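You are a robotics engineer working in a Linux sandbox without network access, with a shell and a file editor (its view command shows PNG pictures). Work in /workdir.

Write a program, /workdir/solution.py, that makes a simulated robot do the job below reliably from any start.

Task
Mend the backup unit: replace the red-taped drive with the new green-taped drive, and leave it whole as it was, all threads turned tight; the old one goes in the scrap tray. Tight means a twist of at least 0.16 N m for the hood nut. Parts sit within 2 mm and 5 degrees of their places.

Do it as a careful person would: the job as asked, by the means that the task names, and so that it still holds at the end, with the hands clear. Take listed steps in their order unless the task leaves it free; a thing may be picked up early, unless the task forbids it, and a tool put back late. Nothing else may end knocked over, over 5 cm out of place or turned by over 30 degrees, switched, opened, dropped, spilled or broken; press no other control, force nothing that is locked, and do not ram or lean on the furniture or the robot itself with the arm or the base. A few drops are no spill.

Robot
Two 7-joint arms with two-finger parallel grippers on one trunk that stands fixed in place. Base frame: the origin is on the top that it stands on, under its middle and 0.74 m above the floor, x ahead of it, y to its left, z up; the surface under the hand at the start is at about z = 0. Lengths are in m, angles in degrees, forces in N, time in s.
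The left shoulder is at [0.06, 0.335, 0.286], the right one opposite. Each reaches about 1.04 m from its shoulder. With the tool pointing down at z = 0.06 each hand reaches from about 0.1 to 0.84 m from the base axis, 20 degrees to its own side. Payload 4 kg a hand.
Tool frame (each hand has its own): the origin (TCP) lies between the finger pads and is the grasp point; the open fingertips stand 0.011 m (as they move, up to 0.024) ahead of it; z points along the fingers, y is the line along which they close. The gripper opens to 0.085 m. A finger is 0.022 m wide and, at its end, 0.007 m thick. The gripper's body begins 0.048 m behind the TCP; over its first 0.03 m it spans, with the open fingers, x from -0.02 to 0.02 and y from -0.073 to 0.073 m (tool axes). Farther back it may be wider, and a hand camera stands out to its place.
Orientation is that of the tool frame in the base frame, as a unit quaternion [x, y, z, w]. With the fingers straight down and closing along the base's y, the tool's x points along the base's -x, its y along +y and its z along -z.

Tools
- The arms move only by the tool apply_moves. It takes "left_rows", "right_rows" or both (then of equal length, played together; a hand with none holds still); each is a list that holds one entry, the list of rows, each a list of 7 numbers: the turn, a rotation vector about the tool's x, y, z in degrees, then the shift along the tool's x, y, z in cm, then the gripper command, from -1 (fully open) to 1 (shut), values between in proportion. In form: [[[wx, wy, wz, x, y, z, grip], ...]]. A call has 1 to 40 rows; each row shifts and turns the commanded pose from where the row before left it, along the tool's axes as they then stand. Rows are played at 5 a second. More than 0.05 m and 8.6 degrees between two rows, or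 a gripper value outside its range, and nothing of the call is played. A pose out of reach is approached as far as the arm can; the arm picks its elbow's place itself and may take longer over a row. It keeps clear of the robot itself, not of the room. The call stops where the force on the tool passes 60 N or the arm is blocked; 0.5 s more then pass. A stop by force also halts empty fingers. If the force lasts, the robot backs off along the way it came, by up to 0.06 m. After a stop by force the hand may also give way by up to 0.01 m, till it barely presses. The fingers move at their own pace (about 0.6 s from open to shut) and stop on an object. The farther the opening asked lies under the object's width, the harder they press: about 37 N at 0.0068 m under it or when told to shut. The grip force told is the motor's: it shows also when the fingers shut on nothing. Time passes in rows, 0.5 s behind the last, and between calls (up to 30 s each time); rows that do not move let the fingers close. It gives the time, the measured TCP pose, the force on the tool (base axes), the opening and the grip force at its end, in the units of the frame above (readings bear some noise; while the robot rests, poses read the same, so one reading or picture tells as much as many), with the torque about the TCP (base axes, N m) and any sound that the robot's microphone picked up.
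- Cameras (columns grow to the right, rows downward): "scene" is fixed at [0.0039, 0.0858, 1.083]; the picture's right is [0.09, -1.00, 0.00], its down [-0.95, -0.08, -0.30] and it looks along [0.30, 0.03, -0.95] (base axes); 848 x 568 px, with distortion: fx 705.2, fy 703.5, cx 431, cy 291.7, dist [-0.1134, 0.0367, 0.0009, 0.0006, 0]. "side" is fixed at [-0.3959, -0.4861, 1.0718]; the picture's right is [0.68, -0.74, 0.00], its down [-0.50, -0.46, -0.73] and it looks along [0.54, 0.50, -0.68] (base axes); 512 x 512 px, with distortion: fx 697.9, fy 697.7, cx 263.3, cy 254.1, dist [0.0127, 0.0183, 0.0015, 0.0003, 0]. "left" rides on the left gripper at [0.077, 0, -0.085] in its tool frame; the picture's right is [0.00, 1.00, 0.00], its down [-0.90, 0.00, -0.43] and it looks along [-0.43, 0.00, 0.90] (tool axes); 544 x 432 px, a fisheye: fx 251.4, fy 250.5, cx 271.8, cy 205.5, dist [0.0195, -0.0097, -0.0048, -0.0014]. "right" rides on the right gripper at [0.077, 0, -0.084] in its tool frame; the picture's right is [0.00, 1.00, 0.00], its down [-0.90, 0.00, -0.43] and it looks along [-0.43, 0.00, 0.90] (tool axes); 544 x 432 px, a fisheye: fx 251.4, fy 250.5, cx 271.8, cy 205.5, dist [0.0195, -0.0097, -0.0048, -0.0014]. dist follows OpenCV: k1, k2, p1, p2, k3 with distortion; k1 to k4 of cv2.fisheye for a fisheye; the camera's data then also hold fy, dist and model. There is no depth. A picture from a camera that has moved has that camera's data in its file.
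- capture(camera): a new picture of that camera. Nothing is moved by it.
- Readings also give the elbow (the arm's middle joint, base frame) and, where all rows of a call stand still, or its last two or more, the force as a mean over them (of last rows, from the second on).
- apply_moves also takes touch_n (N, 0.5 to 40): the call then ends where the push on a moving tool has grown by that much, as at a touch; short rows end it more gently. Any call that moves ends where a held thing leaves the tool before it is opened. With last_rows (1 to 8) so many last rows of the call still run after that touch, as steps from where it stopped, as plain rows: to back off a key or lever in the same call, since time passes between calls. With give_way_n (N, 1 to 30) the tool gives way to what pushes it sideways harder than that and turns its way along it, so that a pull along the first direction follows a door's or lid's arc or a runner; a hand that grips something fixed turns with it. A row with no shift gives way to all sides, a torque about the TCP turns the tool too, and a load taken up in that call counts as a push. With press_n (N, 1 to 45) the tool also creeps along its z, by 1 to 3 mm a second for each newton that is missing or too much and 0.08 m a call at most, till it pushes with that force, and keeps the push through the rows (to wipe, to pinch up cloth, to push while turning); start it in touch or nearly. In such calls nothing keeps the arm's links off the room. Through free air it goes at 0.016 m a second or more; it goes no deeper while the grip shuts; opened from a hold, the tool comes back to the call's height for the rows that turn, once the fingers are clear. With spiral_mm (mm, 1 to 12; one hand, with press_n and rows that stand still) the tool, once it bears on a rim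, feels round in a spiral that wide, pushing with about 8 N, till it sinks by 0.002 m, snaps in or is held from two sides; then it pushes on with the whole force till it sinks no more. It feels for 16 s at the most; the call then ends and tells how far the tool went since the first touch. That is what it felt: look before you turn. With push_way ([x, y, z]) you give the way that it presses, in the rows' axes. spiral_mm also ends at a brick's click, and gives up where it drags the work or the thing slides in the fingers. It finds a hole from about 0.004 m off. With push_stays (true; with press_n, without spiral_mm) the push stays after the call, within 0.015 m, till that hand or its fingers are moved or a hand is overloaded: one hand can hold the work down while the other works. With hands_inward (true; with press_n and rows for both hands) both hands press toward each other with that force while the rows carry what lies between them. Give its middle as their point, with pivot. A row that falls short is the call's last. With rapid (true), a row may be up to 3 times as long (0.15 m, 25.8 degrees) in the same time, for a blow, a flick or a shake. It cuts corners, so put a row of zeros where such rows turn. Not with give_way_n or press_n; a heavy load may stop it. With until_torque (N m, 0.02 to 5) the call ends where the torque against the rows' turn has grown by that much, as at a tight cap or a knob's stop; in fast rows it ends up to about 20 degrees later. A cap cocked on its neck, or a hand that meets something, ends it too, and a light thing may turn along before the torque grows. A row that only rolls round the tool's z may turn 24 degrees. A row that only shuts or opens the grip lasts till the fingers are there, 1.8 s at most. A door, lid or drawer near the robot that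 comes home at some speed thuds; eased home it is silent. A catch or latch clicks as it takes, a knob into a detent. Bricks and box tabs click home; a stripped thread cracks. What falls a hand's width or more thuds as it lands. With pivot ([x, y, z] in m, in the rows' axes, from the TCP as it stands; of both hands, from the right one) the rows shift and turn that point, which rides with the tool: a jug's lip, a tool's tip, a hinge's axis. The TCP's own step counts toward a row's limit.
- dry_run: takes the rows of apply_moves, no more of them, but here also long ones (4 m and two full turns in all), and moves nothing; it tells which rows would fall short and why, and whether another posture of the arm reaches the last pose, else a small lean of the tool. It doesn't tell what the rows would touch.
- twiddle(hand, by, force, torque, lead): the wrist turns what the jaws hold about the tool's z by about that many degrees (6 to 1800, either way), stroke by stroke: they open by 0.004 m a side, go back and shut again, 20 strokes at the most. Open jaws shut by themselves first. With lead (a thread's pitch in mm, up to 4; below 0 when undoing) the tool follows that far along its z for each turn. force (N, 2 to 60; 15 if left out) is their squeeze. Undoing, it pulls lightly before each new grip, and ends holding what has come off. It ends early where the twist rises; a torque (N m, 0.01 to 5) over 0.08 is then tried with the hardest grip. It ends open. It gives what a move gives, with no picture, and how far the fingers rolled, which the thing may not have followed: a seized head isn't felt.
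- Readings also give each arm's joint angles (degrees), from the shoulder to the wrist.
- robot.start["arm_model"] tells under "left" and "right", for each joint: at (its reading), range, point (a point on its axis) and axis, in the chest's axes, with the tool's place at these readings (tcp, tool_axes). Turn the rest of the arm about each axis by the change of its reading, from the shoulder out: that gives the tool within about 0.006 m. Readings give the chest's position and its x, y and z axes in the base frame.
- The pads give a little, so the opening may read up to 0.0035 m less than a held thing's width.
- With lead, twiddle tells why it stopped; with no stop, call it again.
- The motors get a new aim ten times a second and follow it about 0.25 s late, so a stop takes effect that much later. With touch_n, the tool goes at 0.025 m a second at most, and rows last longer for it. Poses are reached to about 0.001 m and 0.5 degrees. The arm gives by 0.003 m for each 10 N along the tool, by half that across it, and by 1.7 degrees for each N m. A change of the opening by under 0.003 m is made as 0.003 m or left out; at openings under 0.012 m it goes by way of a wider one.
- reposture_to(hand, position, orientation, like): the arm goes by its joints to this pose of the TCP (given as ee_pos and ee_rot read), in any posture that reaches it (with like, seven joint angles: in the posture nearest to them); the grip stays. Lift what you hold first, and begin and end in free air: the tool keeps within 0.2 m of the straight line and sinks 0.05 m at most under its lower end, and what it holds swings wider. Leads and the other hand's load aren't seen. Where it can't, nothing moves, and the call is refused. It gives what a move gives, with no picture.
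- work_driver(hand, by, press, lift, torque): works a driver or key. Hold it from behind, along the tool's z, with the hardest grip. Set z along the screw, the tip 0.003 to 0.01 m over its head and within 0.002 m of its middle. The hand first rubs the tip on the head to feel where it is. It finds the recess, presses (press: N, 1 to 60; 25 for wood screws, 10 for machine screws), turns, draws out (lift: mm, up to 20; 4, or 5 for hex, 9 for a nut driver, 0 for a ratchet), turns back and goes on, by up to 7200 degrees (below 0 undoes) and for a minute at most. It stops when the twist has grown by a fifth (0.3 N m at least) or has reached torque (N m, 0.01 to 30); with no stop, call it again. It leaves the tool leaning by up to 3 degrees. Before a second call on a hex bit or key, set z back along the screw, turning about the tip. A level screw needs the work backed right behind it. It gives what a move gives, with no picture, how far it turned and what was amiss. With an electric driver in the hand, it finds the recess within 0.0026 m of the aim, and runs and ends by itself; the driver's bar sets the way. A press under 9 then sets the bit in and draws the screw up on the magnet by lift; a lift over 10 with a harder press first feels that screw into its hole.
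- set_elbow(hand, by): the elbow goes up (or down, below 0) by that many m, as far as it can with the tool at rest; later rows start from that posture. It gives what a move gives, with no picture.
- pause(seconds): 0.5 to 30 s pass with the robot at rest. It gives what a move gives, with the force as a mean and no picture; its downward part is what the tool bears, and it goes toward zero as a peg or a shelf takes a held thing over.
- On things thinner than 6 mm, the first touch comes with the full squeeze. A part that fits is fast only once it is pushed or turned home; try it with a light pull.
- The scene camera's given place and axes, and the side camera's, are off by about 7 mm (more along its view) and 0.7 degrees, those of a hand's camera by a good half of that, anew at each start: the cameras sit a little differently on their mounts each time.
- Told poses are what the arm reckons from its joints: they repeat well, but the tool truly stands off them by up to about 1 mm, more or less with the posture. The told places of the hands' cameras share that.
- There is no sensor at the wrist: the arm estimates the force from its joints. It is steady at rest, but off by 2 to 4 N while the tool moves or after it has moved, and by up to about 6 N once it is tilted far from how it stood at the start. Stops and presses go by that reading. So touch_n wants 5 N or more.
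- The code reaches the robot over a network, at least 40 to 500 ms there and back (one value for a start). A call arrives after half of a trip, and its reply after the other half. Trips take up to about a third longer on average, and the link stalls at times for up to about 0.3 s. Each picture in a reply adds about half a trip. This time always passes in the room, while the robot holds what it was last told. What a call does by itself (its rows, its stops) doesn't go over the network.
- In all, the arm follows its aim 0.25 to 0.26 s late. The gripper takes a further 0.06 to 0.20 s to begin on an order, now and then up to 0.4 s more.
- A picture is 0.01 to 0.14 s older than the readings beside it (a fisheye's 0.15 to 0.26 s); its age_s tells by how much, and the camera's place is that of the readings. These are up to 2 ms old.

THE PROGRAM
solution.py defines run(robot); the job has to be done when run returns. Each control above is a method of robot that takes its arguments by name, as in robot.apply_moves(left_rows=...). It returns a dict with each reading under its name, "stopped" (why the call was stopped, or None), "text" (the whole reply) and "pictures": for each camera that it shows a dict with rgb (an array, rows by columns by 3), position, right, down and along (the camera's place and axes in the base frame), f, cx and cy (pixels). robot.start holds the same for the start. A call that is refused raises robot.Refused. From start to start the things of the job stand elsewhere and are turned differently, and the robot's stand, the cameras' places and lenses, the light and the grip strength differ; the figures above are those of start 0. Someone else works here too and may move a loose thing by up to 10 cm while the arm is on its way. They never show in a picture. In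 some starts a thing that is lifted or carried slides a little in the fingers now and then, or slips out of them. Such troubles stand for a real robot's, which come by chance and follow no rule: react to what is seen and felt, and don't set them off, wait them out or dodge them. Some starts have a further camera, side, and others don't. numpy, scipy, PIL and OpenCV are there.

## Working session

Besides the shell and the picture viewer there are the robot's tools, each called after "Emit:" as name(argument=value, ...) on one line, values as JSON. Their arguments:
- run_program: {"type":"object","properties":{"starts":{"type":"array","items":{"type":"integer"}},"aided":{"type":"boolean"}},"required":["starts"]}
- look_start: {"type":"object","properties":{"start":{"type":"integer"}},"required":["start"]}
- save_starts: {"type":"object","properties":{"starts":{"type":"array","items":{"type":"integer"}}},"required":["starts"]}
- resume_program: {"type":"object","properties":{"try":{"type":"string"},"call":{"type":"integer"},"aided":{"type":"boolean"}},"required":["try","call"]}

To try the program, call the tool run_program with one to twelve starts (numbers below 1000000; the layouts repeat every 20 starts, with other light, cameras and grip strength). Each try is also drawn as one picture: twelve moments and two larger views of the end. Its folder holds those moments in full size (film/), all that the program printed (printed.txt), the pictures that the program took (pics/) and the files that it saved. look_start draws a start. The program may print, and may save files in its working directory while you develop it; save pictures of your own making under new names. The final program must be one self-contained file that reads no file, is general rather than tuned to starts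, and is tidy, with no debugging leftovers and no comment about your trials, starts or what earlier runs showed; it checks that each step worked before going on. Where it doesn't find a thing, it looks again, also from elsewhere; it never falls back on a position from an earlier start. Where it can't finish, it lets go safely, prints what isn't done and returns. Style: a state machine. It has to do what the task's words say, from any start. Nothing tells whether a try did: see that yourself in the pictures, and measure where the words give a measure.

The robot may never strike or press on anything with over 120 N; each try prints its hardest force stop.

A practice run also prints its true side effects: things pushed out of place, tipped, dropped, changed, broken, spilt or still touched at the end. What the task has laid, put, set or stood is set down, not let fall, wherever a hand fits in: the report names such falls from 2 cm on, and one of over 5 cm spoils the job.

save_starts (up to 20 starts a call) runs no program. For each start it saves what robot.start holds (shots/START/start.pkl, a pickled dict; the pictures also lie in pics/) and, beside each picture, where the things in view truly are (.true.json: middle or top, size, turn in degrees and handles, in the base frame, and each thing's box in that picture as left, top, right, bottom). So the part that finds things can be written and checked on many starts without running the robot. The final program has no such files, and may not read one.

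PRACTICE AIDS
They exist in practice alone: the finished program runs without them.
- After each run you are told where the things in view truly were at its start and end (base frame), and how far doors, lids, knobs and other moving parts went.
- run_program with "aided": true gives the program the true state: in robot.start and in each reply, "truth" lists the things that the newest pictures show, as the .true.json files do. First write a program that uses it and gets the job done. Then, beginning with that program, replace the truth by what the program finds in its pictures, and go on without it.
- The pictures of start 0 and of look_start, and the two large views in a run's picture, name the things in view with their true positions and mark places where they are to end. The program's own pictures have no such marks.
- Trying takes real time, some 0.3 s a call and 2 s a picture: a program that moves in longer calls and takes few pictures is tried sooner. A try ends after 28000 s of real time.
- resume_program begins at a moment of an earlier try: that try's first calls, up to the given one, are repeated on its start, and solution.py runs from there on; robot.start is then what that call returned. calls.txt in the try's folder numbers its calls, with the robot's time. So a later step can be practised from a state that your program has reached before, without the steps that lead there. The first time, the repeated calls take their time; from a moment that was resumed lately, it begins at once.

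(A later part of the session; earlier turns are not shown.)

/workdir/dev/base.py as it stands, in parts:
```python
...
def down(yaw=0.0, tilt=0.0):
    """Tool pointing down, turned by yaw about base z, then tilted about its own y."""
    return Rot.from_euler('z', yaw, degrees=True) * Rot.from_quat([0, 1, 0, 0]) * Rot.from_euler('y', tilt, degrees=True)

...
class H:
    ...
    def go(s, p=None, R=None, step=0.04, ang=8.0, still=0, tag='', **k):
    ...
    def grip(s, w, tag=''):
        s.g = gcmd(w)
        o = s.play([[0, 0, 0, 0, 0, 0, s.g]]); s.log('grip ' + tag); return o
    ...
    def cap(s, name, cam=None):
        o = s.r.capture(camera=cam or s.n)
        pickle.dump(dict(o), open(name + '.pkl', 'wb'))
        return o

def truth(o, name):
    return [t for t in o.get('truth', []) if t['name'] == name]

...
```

```bash
cd /workdir; ls; ls dev runs; cat dev/base.py; cat cam.py; cat show.py; cat mk.sh
```

```text
a.png
b.png
cam.py
dev
m0.png
m12.png
m18.png
m6.png
mk.sh
pics
runs
shots
show.py
solution.py
start0
dev:
base.py
e1.py
e10.py
e11.py
e2.py
e3.py
e4.py
e5.py
e6.py
e7.py
e8.py
e9.py
kin.py

runs:
002_start0
003_start0
004_start0
005_start0
006_start0
007_start0
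008_start0
009_start0
010_start0
011_start0
012_start0
import numpy as np, cv2, pickle, math
from scipy.spatial.transform import Rotation as Rot

def down(yaw=0.0, tilt=0.0):
    """Tool pointing down, turned by yaw about base z, then tilted about its own y."""
    return Rot.from_euler('z', yaw, degrees=True) * Rot.from_quat([0, 1, 0, 0]) * Rot.from_euler('y', tilt, degrees=True)

def gcmd(w):
    return float(np.clip(1 - 2 * w / 0.085, -1, 1))

class H:
    def __init__(s, robot, name, grip=-1.0):
        s.r = robot; s.n = name; s.g = grip
        s.take(robot.start); s.sync()
    def take(s, o):
        s.o = o
        s.p = np.array(o[s.n + '_ee_pos']); s.R = Rot.from_quat(o[s.n + '_ee_rot'])
        s.w = o[s.n + '_grip_width']; s.F = np.array(o[s.n + '_ft_force']); s.T = np.array(o[s.n + '_ft_torque'])
        return o
    def sync(s):
        s.cp = s.p.copy(); s.cR = s.R
    def rows(s, p, R, step=0.04, ang=8.0):
        d = p - s.cp; rv = (s.cR.inv() * R).as_rotvec(degrees=True)
        n = max(1, int(math.ceil(max(np.linalg.norm(d) / step, np.linalg.norm(rv) / ang))))
        out = []; Rc = s.cR
        for i in range(n):
            out.append([*map(float, rv / n), *map(float, Rc.inv().apply(d / n) * 100), s.g])
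            Rc = Rc * Rot.from_rotvec(rv / n, degrees=True)
        return out
    def play(s, rows, **k):
        return s.take(s.r.apply_moves(**{s.n + '_rows': [rows]}, **k))
    def go(s, p=None, R=None, step=0.04, ang=8.0, still=0, tag='', **k):
        p = s.cp if p is None else np.array(p, float); R = s.cR if R is None else R
        rows = s.rows(p, R, step, ang) + [[0, 0, 0, 0, 0, 0, s.g]] * still
        for i in range(0, len(rows), 40):
            o = s.play(rows[i:i + 40], **k)
            if o['stopped']: break
        s.cp = p; s.cR = R
        s.log('go ' + tag)
        if o['stopped'] or k: s.sync()
        return o
    def grip(s, w, tag=''):
        s.g = gcmd(w)
        o = s.play([[0, 0, 0, 0, 0, 0, s.g]]); s.log('grip ' + tag); return o
    def log(s, tag):
        o = s.o
        extra = [l for l in o['text'].split('\n') if not l.startswith(('left_', 'right_', 'chest', 't:', 'left joints', 'right joints'))]
        f = lambda v, k=1, n=1: ' '.join(f'{x*k:.{n}f}' for x in v)
        if tag.strip() != 'go' or extra: print(f"{o['t']:.0f} {tag} p={f(s.p,1000)} e={f(s.p-s.cp,1000)} a={f((s.R*s.cR.inv()).as_rotvec(degrees=True))} w={s.w*1000:.1f}/{o[s.n+'_grip_force']:.0f} F={f(s.F)} T={f(s.T,1,2)} {' | '.join(e[:110] for e in extra)}")
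    def cap(s, name, cam=None):
        o = s.r.capture(camera=cam or s.n)
        pickle.dump(dict(o), open(name + '.pkl', 'wb'))
        return o

def truth(o, name):
    return [t for t in o.get('truth', []) if t['name'] == name]

def tr(o, *names):
    for t in o.get('truth', []):
        if any(n in t['name'] for n in names) and t.get('centre',[0,0,0])[2] > ZMIN: print('    T', t['name'], t.get('centre'), t.get('yaw'), t.get('tilt'))
def roll(A, deg, dz=0.0, g=None, **k):
    n = int(math.ceil(abs(deg) / 24))
    return [[0, 0, deg / n, 0, 0, dz * 100 / n, A.g if g is None else g]] * n
def path(A, poses, tag='', **k):
    rows = []
    for p, R in poses:
        rows += A.rows(np.array(p), R); A.cp = np.array(p); A.cR = R
    o = A.play(rows, **k); A.log('path ' + tag)
    if o['stopped']: A.sync()
    return o
ZMIN = 0.1
import numpy as np, cv2
def project(c,P):
    P=np.atleast_2d(np.asarray(P,float))
    R=np.array([c['right'],c['down'],c['along']],float)
    q=(P-np.asarray(c['position']))@R.T
    d=np.asarray(c.get('dist',[0]*5),float)
    x=q[:,0]/q[:,2];y=q[:,1]/q[:,2]
    if c.get('model')=='fisheye':
        r=np.hypot(q[:,0],q[:,1])+1e-12
        th=np.arctan2(r,q[:,2])
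        td=th*(1+d[0]*th**2+d[1]*th**4+d[2]*th**6+d[3]*th**8)
        x=q[:,0]/r*td;y=q[:,1]/r*td
    else:
        r2=x*x+y*y
        k=1+d[0]*r2+d[1]*r2**2+d[4]*r2**3
        x,y=x*k+2*d[2]*x*y+d[3]*(r2+2*x*x),y*k+d[2]*(r2+2*y*y)+2*d[3]*x*y
    return np.c_[c['f']*x+c['cx'],c.get('fy',c['f'])*y+c['cy']]
import sys,pickle,cv2,numpy as np,os
# show.py out scale cols files...
out=sys.argv[1]; sc=float(sys.argv[2]); cols=int(sys.argv[3]); L=[]
for f in sys.argv[4:]:
    crop=None
    if '@' in f: f,c=f.split('@'); crop=list(map(int,c.split(',')))
    if f.endswith('.pkl'):
        o=pickle.load(open(f,'rb')); im=list(o['pictures'].values())[0]['rgb'][:,:,::-1]
    else: im=cv2.imread(f)
    if crop: im=im[crop[1]:crop[3],crop[0]:crop[2]]
    im=cv2.resize(np.ascontiguousarray(im),None,fx=sc,fy=sc,interpolation=cv2.INTER_CUBIC)
    cv2.putText(im,os.path.basename(f)[:-4],(3,14),0,0.5,(0,255,255),1)
    L.append(im)
h=max(i.shape[0] for i in L);w=max(i.shape[1] for i in L)
L=[cv2.copyMakeBorder(i,0,h-i.shape[0],0,w-i.shape[1],0) for i in L]
while len(L)%cols: L.append(0*L[0])
cv2.imwrite(out,np.vstack([np.hstack(L[j:j+cols]) for j in range(0,len(L),cols)]))
#!/bin/bash
cat dev/base.py "$@" > solution.py
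```

```bash
cd /workdir; cat dev/kin.py; cat dev/e7.py; cat shots/0/pics/*scene.true.json | head -c 5000
```

```text
import numpy as np, pickle
from scipy.spatial.transform import Rotation as Rot
from scipy.optimize import least_squares
s=pickle.load(open('/workdir/shots/0/start.pkl','rb'))
def fk(h,q):
    m=s['arm_model'][h]; R=np.eye(3); t=np.zeros(3); pts=[]
    for a,p,ax,qq in zip(m['at'],m['point'],m['axis'],q):
        p=np.array(p); pts.append(R@p+t)
        Ri=Rot.from_rotvec(np.array(ax)/np.linalg.norm(ax)*np.radians(qq-a)).as_matrix()
        t=t+R@(p-Ri@p); R=R@Ri
    c=np.array(s['chest position'])
    return R@np.array(m['tcp'])+t+c, R@np.array(m['tool_axes']).T, np.array(pts)+c
def ik(h,p,R,q0,w=0.002):
    m=s['arm_model'][h]; lo,hi=np.array(m['range']).T
    def f(q):
        a,b,_=fk(h,q)
        return np.r_[(a-p)*1000,(Rot.from_matrix(b)*R.inv()).as_rotvec(degrees=True)*3,w*(q-q0)]
    r=least_squares(f,np.clip(q0,lo+1,hi-1),bounds=(lo,hi)); return r.x,np.abs(r.fun[:6]).max()
if __name__=='__main__':
    def down(yaw=0.0, tilt=0.0):
        return Rot.from_euler('z', yaw, degrees=True) * Rot.from_quat([0, 1, 0, 0]) * Rot.from_euler('y', tilt, degrees=True)
    np.set_printoptions(precision=2,suppress=True,linewidth=150)
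    print(fk('right',[23.7, 46.6, -69.2, 88.5, 43.9, 76.3, 171.8])[:2])
    for p in [(0.29,0.266,0.22),(0.29,0.2,0.3),(0.24,-0.016,0.16),(0.42,0.25,0.08),(0.42,0.3,0.15),(0.42,-0.1,0.03),(0.275,-0.235,0.12),(0.325,-0.285,0.12)]:
        q,e=ik('right',np.array(p),down(-90),np.array([50,30,0,80,0,70,50.]))
        print(p,q,round(e,2),fk('right',q)[2][3])
    for tilt in (-65,65):
      for p in [(0.325,-0.325,0.05),(0.275,-0.275,0.05),(0.325,-0.125,0.05)]:
        q,e=ik('right',np.array(p),down(-90,tilt),np.array([0,30,0,100,0,70,0.]))
        print(tilt,down(-90,tilt).as_matrix()[:,2],p,q,round(e,2),fk('right',q)[2][3])
def run(robot):
    A = H(robot, 'right', 1.0); c = np.array([0.29, 0.15]); y = c[1]-0.015
    A.go([c[0], y, 0.26], down(-90))
    B = np.array([0.325, -0.135+0.05, 0.012]); L = 0.095
    def tcp(f):
        f = np.radians(f); return B + [0, -L*np.sin(f)+0.005*np.cos(f), L*np.cos(f)+0.005*np.sin(f)]
    f0 = 22
    A.go([0.325, -0.13, 0.26]); A.go(tcp(f0)+[0,0,0.012], down(-90, f0), tag='tilt'); print(A.o['right_joint angles'], A.o['right_elbow'])
    A.go(tcp(f0)-[0,0,0.005], step=0.002, touch_n=5, tag='touch'); tr(A.cap('t1'), 'red-')
    for f1 in (32, 45, 60, 72, 80):
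        fs = np.linspace(f0, f1, 5)[1:]
        path(A, [(tcp(f), down(-90, 22*(80-f)/58)) for f in fs], tag=str(f1)); f0 = f1
        tr(A.cap('t%d' % f1), 'red-')
    print(A.o['right_joint angles'], A.o['right_elbow'])
    A.grip(0.079); tr(A.cap('t2'), 'red-')
    A.go([0.325, -0.16, 0.17], down(-90)); A.grip(0.085); tr(A.cap('t3'), 'red-')
    tr(A.cap('t4'), 'tray')
{"time_s": 0.0, "things": [{"name": "black hood", "centre": [0.29, 0.15, 0.123], "size": [0.156, 0.092, 0.074], "yaw": -90.0, "tilt": 0, "foot_top_z": [0.086, 0.16], "box": [353, 271, 466, 347]}, {"name": "green-taped drive", "centre": [0.325, 0.0, 0.058], "size": [0.01, 0.07, 0.1], "yaw": -90.0, "tilt": 0, "foot_top_z": [0.008, 0.108], "box": [505, 272, 518, 329]}, {"name": "hood nut", "centre": [0.29, 0.216, 0.141], "size": [0.023, 0.023, 0.016], "yaw": -90.0, "tilt": 0, "foot_top_z": [0.133, 0.149], "box": [355, 290, 372, 308]}, {"name": "hood nut", "centre": [0.29, 0.084, 0.141], "size": [0.023, 0.023, 0.016], "yaw": -90.0, "tilt": 0, "foot_top_z": [0.133, 0.149], "box": [448, 296, 464, 315]}, {"name": "scrap", "top": [0.325, -0.135, 0.012], "size": [0.154, 0.119], "yaw": -90.0}, {"name": "rumpled work t-shirt", "centre": [0.592, -0.057, 0.044], "corners": [[0.502, 0.014, 0.003], [0.528, -0.205, 0.007], [0.677, -0.158, 0.002], [0.655, 0.019, 0.061]], "top_z": 0.144, "own_corners": [[0.498, -0.065, 0.003], [0.602, -0.039, 0.002], [0.511, -0.186, 0.012], [0.523, 0.002, 0.001]], "lies_open": 0.12, "neck": [0.702, -0.089, 0.005], "box": [490, 103, 632, 221]}, {"name": "drive leaflet", "centre": [0.624, 0.362, 0.133], "size": [0.42, 0.193, 0.265], "yaw": -93.0, "tilt": 0, "foot_top_z": [0.0, 0.265], "box": [148, -1, 435, 202]}, {"name": "backup unit case", "centre": [0.29, 0.15, 0.077], "size": [0.156, 0.092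, 0.137], "yaw": -90.0, "tilt": 0, "foot_top_z": [0.008, 0.145], "box": [356, 297, 461, 357]}, {"name": "teal work board", "centre": [0.345, 0.15, 0.019], "size": [0.76, 0.28, 0.038], "yaw": -90.0, "tilt": 0, "foot_top_z": [0.0, 0.038], "box": [184, 203, 650, 396]}, {"name": "scrap tray", "centre": [0.325, -0.135, 0.026], "size": [0.16, 0.125, 0.035], "yaw": -90.0, "tilt": 0, "foot_top_z": [0.008, 0.043], "box": [541, 272, 646, 358]}]}
```

View /workdir/start0/pics/000_scene.png

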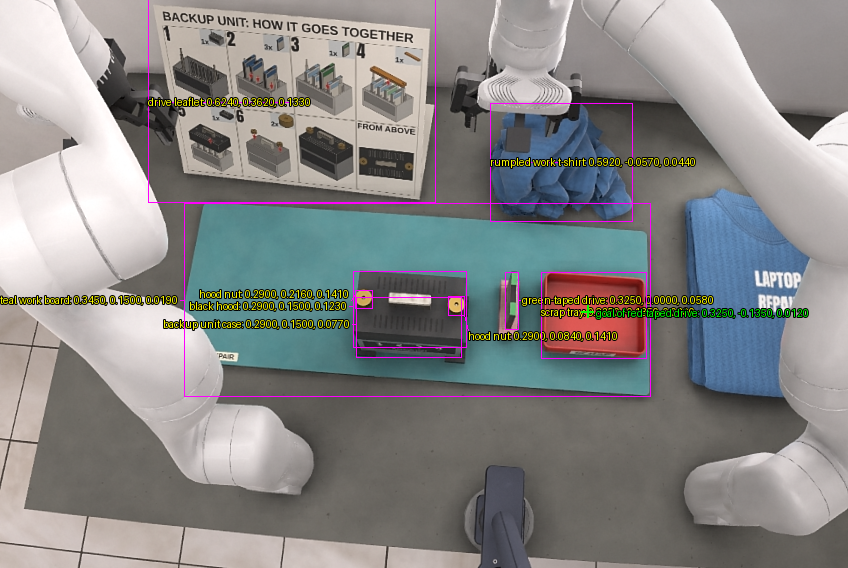

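```bash
cd /workdir; ls runs/004_start0/*.pkl runs/005_start0/*.pkl runs/006_start0/*.pkl runs/007_start0/*.pkl runs/008_start0/*.pkl runs/009_start0/*.pkl runs/002_start0/*.pkl runs/003_start0/*.pkl| xargs -n1 basename | tr '\n' ' '; python show.py a.png 1 3 runs/004_start0/{a0,a1,h0,h1,h2,i0}.pkl
```

```text
a0.pkl a1.pkl a2.pkl a3.pkl a4.pkl a5.pkl a6.pkl a7_0.pkl a7_1.pkl a0.pkl a1.pkl a2.pkl a3.pkl a7_0.pkl a7_1.pkl a7_2.pkl a7_3.pkl a8.pkl a0.pkl a1.pkl h0.pkl h1.pkl h2.pkl h3.pkl hlaid.pkl hlaid2.pkl i0.pkl i1.pkl i2.pkl n1laid.pkl n1laid2.pkl n1mid.pkl n1off.pkl n2laid.pkl n2laid2.pkl n2mid.pkl n2off.pkl b0.pkl b1.pkl b2.pkl b3.pkl b4.pkl d0.pkl d1.pkl d2.pkl d3.pkl d4.pkl d5.pkl g0.pkl g1.pkl g2.pkl g3.pkl g4.pkl g5.pkl g6.pkl s0.pkl s1.pkl t0.pkl t0s.pkl t1.pkl t1s.pkl t2.pkl b0.pkl b1.pkl g4.pkl g5.pkl g6.pkl t1.pkl t2.pkl t3.pkl t32.pkl t45.pkl t60.pkl t72.pkl t80.pkl t1.pkl t2.pkl t3.pkl t32.pkl t4.pkl t45.pkl t60.pkl t72.pkl t80.pkl b.pkl h0.pkl h1.pkl h2.pkl h3.pkl h4.pkl h5.pkl n0.pkl n1.pkl n2.pkl 
```

View /workdir/a.png

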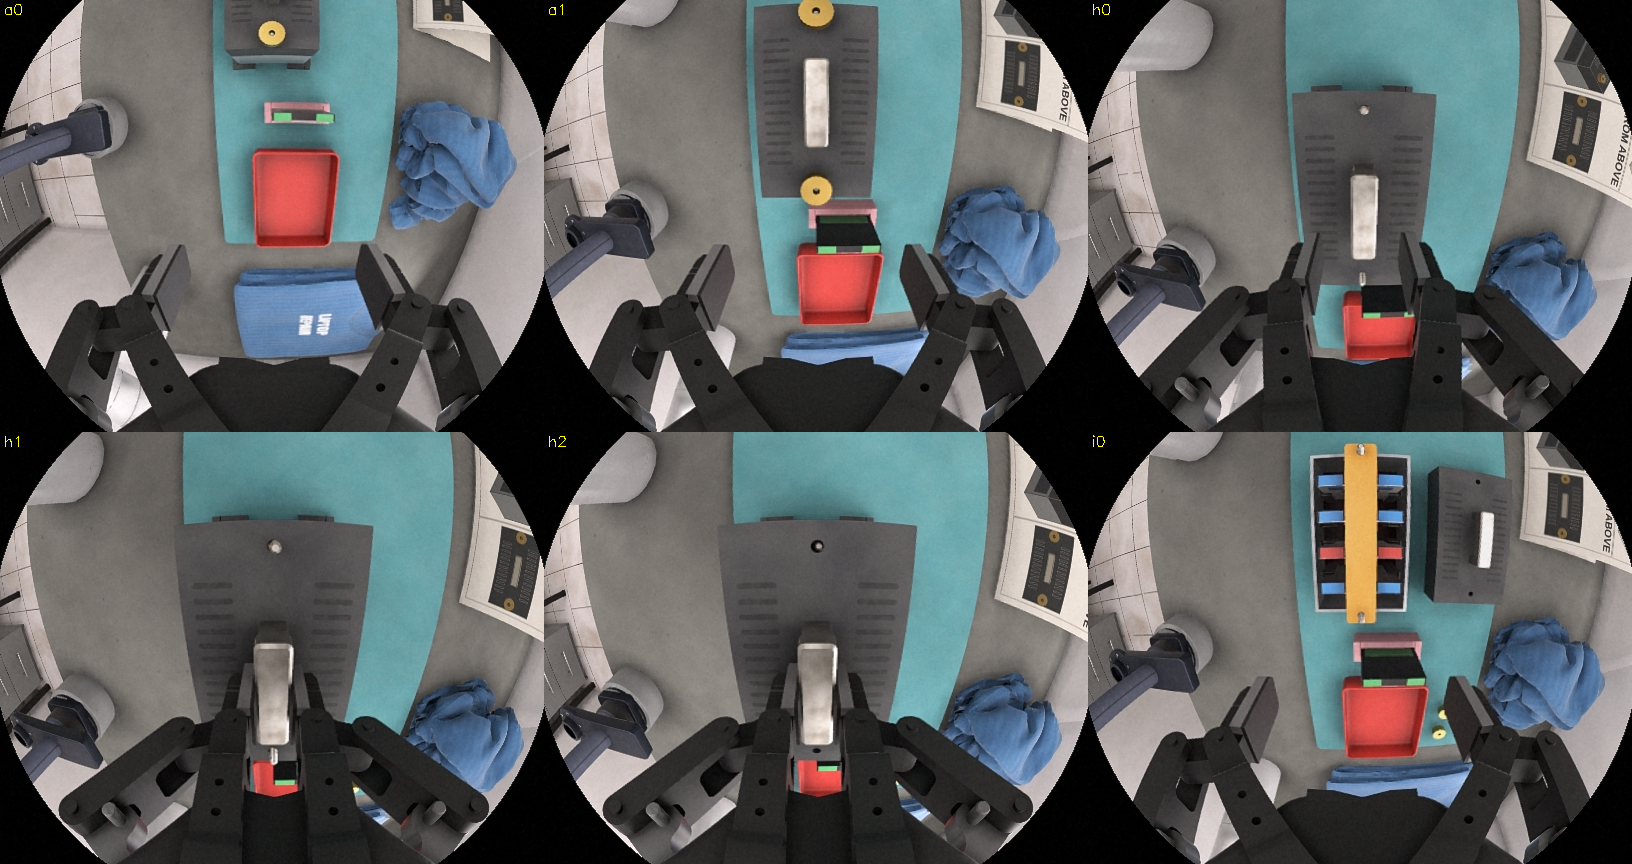

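```bash
cd /workdir; python show.py a.png 1 3 runs/005_start0/{b0,b2,d0,d2,d4}.pkl runs/006_start0/{g0,g2,g4}.pkl runs/009_start0/n1.pkl; python show.py b.png 0.45 4 $(for i in $(seq 0 19); do ls shots/$i/pics/*scene.png; done)
```

```text
(no output)
```

View /workdir/a.png

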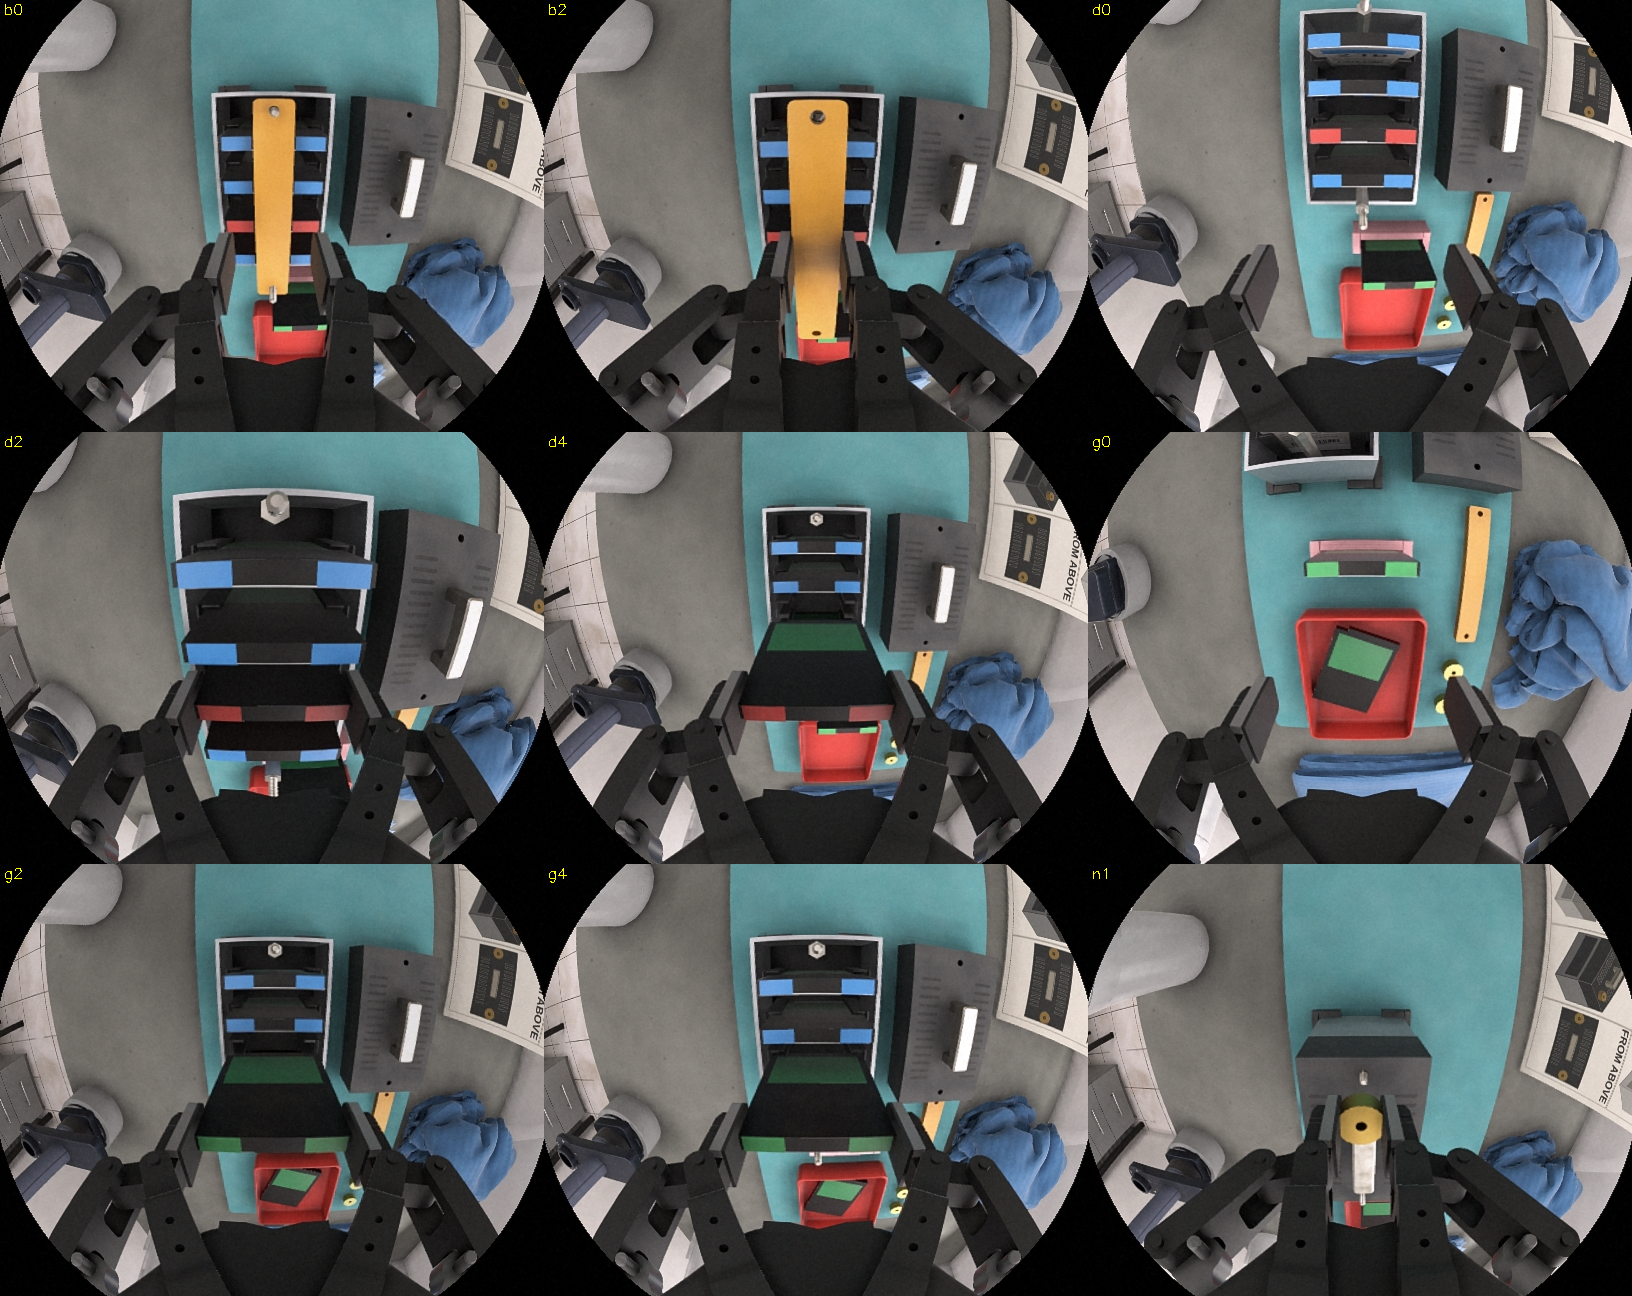

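View /workdir/b.png

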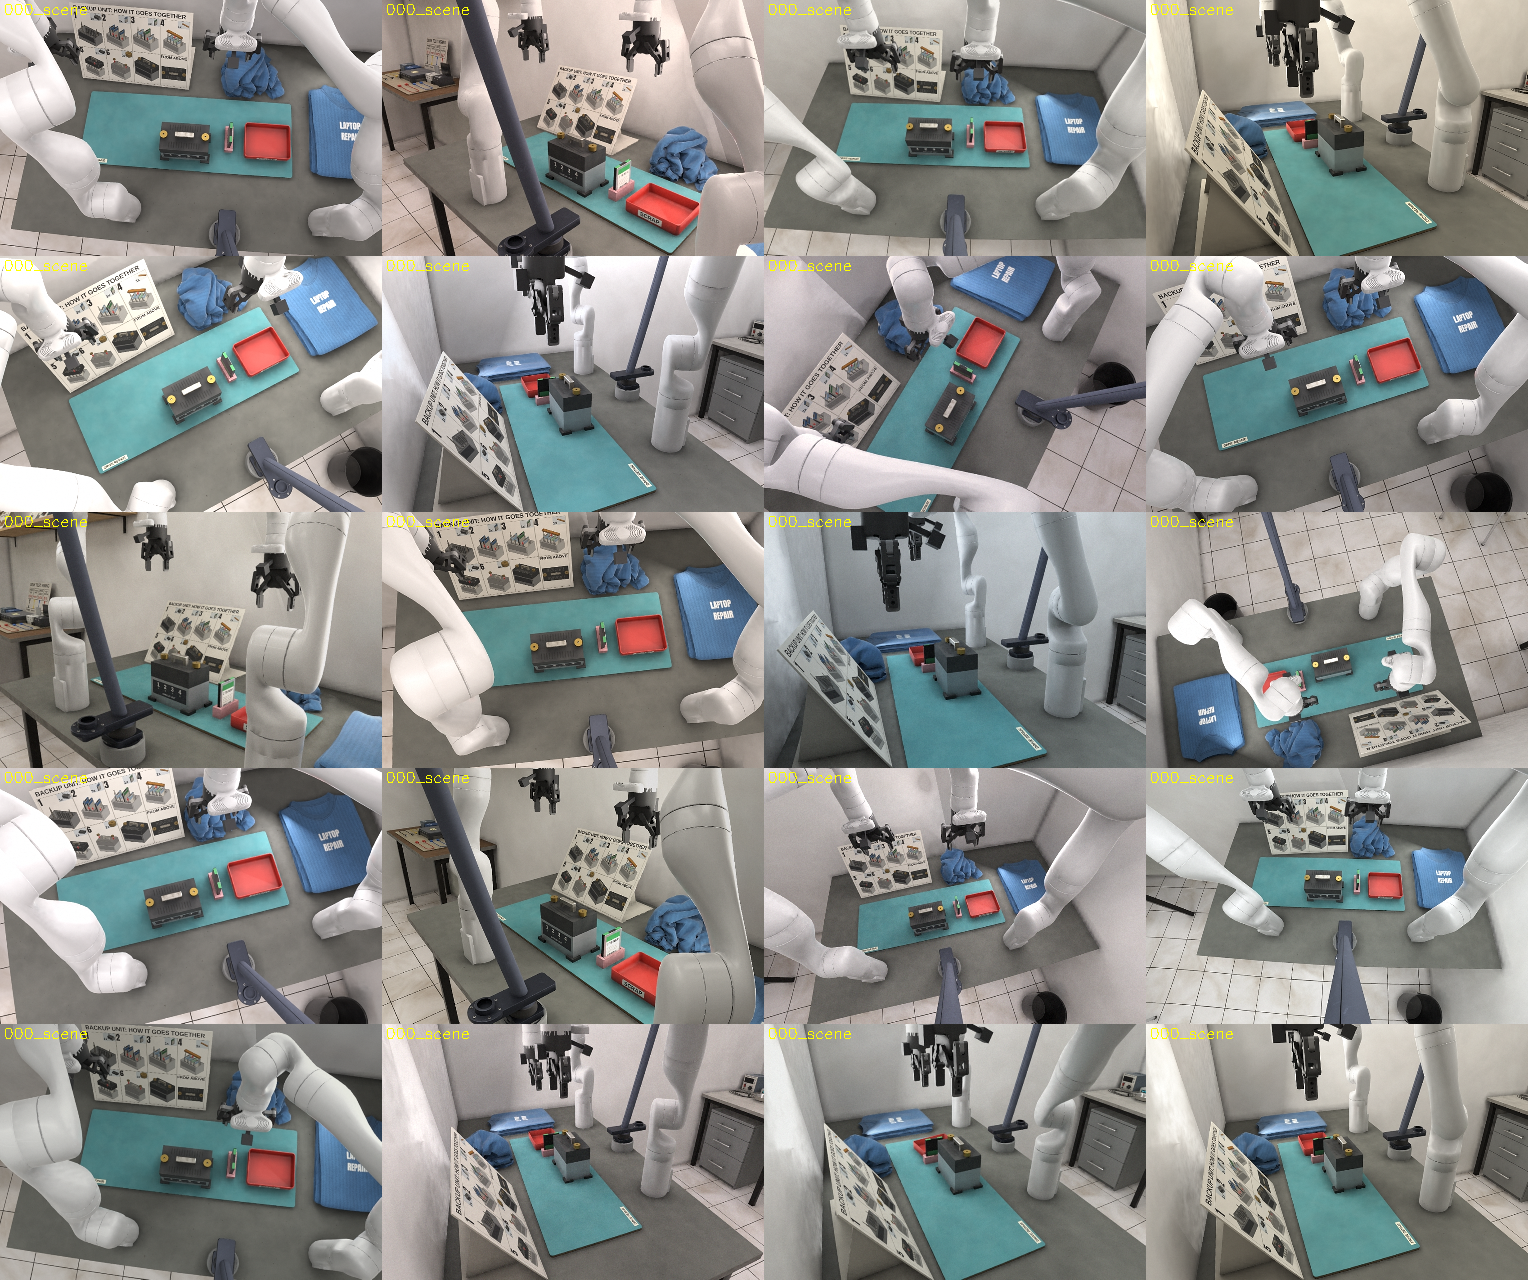

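```bash
cd /workdir; python - <<'E'
import pickle,numpy as np
s=pickle.load(open('shots/0/start.pkl','rb'))
print(s['arm_model']['right']['range'])
p=s['pictures']['right']; print({k:v for k,v in p.items() if k!='rgb'})
o=pickle.load(open('runs/004_start0/a1.pkl','rb')); p=o['pictures']['right']; print({k:v for k,v in p.items() if k!='rgb'}); print(o.keys())
for i in range(20):
    s=pickle.load(open(f'shots/{i}/start.pkl','rb'))
    print(i,s['left_ee_pos'],s['right_ee_pos'],s['right_joint angles'],s['chest position'],np.round(s['arm_model']['right']['point'][1],3))
E
ls runs/004_start0/pics | head -5
cat > dev/e12.py <<'E'
def run(robot):
    A = H(robot, 'right'); L = H(robot, 'left')
    T = {t['name']: t for t in robot.start['truth']}
    c = np.array(T['backup unit case']['centre'][:2]); print(c)
    def log(tag):
        s = ''
        for t in A.o.get('truth', []):
            if t['name'] == 'green-taped drive':
                q = A.R.inv().apply(np.array(t['centre']) - A.p)
                s += f" G {t['centre']} y{t['yaw']} t{t['tilt']} inhand {np.round(q*1000)}"
            if t['name'] == 'scrap tray': s += f" tray {t['centre'][:2]} {t['yaw']}"
        print(f"{A.o['t']:.0f} {tag} w={A.w*1000:.1f}{s}")
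    L.go([0.38, 0.62, 0.40])
    A.go([c[0], c[1]-0.05, 0.33], down(-90)); A.cap('v0'); log('v0')
    for i, (yaw, z, back, side) in enumerate([(-90, .20, .045, 0), (-135, .19, .04, 0), (-175, .19, .03, 0), (-175, .29, 0.0, 0), (-5, .29, 0.0, 0), (-5, .19, .03, 0), (-45, .19, .04, 0), (-90, .19, .066, 0), (-90, .19, -.066, 0)]):
        R = down(yaw); p = np.r_[c, z] - R.apply([back, side, 0])
        A.go(p, R, still=2); A.cap('k%d' % i); pickle.dump(dict(A.o), open('r%d.pkl' % i, 'wb')); log('k%d' % i)
    g = np.array(truth(A.cap('g0'), 'green-taped drive')[0]['centre'])
    A.go([g[0], g[1], 0.22], still=1)
    g = np.array(truth(A.cap('g1'), 'green-taped drive')[0]['centre']); log('g1')
    A.go([g[0], g[1], 0.13]); log('near'); A.go([g[0], g[1], 0.103]); log('down'); A.grip(0); log('grip'); A.cap('g2')
    for k in range(2):
        for p in ([g[0], g[1], .14], [g[0], g[1], .19], [g[0], g[1], .26], [c[0]+.12, g[1], .26], [c[0]+.12, c[1]-.015, .26], [c[0], c[1]-.015, .28], [g[0], g[1], .28]):
            A.go(p); log('carry')
            if A.w < 0.06: break
        A.cap('g3%d' % k)
        if A.w < 0.06: break
    log('end')
E
./mk.sh dev/e12.py
```

```text
[[-175.0, 175.0], [-126.0, 126.0], [-175.0, 175.0], [2.0, 145.0], [-175.0, 175.0], [-117.0, 117.0], [-175.0, 175.0]]
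{'position': array([0.3804, 0.0343, 0.4441]), 'right': array([-5.0e-04,  1.0e+00,  1.4e-03]), 'down': array([ 9.027e-01, -1.000e-04,  4.303e-01]), 'along': array([ 0.4303,  0.0015, -0.9027]), 'f': 251.4, 'cx': 271.8, 'cy': 205.5, 'fy': 250.5, 'dist': array([ 0.0195, -0.0097, -0.0048, -0.0014]), 'model': 'fisheye', 'age_s': 0.193}
{'position': array([0.2884, 0.1579, 0.3241]), 'right': array([1.    , 0.0014, 0.0013]), 'down': array([ 7.000e-04, -9.017e-01,  4.323e-01]), 'along': array([ 0.0018, -0.4323, -0.9017]), 'f': 251.4, 'cx': 271.8, 'cy': 205.5, 'fy': 250.5, 'dist': array([ 0.0195, -0.0097, -0.0048, -0.0014]), 'model': 'fisheye', 'age_s': 0.198}
dict_keys(['stopped', 'text', 'taken', 'truth', 'pictures'])
0 [0.4223, 0.5059, 0.3475] [0.4586, 0.0342, 0.3595] [33.8, 33.9, -18.9, 51.7, 10.4, 95.7, 131.4] [0.0001, 0.0001, 0.2859] [ 0.063 -0.334  0.   ]
1 [0.3879, 0.5043, 0.3446] [0.452, 0.0838, 0.3487] [48.7, 37.8, 5.9, 45.0, -3.7, 97.4, 135.5] [0.0003, -0.0, 0.2859] [ 0.064 -0.334  0.   ]
2 [0.3907, 0.2432, 0.3168] [0.3731, -0.0447, 0.3045] [37.3, 16.7, -6.6, 87.3, 1.9, 76.2, 136.0] [-0.0, 0.0001, 0.2857] [ 0.063 -0.334  0.   ]
3 [0.4841, 0.3994, 0.3217] [0.4423, -0.1257, 0.3085] [1.3, 21.9, -39.0, 84.2, 13.9, 78.8, 139.1] [-0.0, 0.0, 0.2857] [ 0.06  -0.335  0.   ]
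4 [0.4848, 0.3289, 0.3143] [0.3629, -0.0988, 0.3909] [19.6, 10.3, -22.0, 80.4, 3.9, 90.0, 138.7] [0.0, 0.0, 0.2857] [ 0.062 -0.335  0.   ]
5 [0.4232, 0.3421, 0.365] [0.367, -0.082, 0.4097] [38.3, 11.1, -0.5, 75.2, 0.1, 93.8, 141.2] [0.0, -0.0, 0.2858] [ 0.063 -0.334  0.   ]
6 [0.3727, 0.3957, 0.4121] [0.3734, 0.0401, 0.2831] [51.4, 25.2, 2.8, 78.3, -1.2, 76.6, 131.6] [-0.0001, 0.0001, 0.2858] [ 0.064 -0.333  0.   ]
7 [0.3671, 0.0818, 0.3464] [0.4194, -0.1893, 0.3684] [-21.5, 17.8, -59.1, 82.8, 15.3, 87.9, 143.1] [0.0002, -0.0001, 0.2859] [ 0.058 -0.335  0.   ]
8 [0.4221, 0.3424, 0.412] [0.444, -0.1191, 0.3158] [3.8, 21.9, -36.7, 82.3, 13.0, 80.1, 139.3] [0.0002, -0.0001, 0.2857] [ 0.06  -0.335  0.   ]
9 [0.4186, 0.347, 0.4005] [0.4555, -0.0605, 0.3778] [24.2, 24.1, -17.0, 63.9, 6.9, 92.9, 140.5] [-0.0002, -0.0001, 0.2857] [ 0.062 -0.335  0.   ]
10 [0.4867, 0.3954, 0.3225] [0.368, -0.0786, 0.4088] [37.5, 11.5, -2.0, 74.8, 0.4, 93.6, 140.6] [-0.0, -0.0001, 0.2857] [ 0.063 -0.334  0.   ]
11 [0.4604, 0.2883, 0.361] [0.4574, -0.0448, 0.3749] [32.5, 24.7, -5.2, 62.4, 2.2, 92.8, 142.8] [-0.0, 0.0001, 0.2858] [ 0.063 -0.334  0.   ]
12 [0.4475, 0.4871, 0.3163] [0.3758, -0.0086, 0.3219] [45.1, 19.5, -0.3, 79.8, 0.1, 80.7, 134.6] [0.0002, 0.0001, 0.2857] [ 0.064 -0.334  0.   ]
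13 [0.4117, 0.4736, 0.3809] [0.4524, 0.0822, 0.3324] [48.8, 37.3, 5.9, 48.9, -3.6, 94.0, 135.7] [-0.0001, -0.0002, 0.2858] [ 0.064 -0.334  0.   ]
14 [0.4275, 0.1686, 0.3687] [0.3496, -0.1396, 0.3904] [11.9, 5.4, -23.8, 86.0, 2.2, 89.0, 144.5] [0.0001, 0.0003, 0.2858] [ 0.061 -0.335  0.   ]
15 [0.3804, 0.2584, 0.3276] [0.3715, -0.0576, 0.3279] [32.4, 15.0, -11.4, 85.5, 3.0, 79.8, 136.0] [-0.0, 0.0001, 0.2858] [ 0.063 -0.334  0.   ]
16 [0.4509, 0.4356, 0.3292] [0.3754, 0.0003, 0.2832] [45.2, 21.7, -1.3, 83.8, 0.4, 74.7, 133.5] [-0.0003, -0.0001, 0.2858] [ 0.064 -0.334  0.   ]
17 [0.379, 0.2601, 0.3735] [0.3709, -0.0608, 0.3184] [30.9, 14.9, -12.9, 87.4, 3.4, 78.1, 136.0] [-0.0, -0.0001, 0.2858] [ 0.063 -0.335  0.   ]
18 [0.4105, 0.3557, 0.4001] [0.3748, 0.0323, 0.3416] [48.5, 23.4, -0.7, 70.5, 0.3, 86.2, 130.9] [-0.0001, -0.0001, 0.286] [ 0.064 -0.334  0.   ]
19 [0.4531, 0.3799, 0.4074] [0.3653, -0.0903, 0.3769] [22.0, 11.3, -20.4, 81.7, 4.1, 87.8, 137.9] [-0.0002, 0.0, 0.2858] [ 0.062 -0.335  0.   ]
000_left.json
000_left.png
000_right.json
000_right.png
000_scene.json
```

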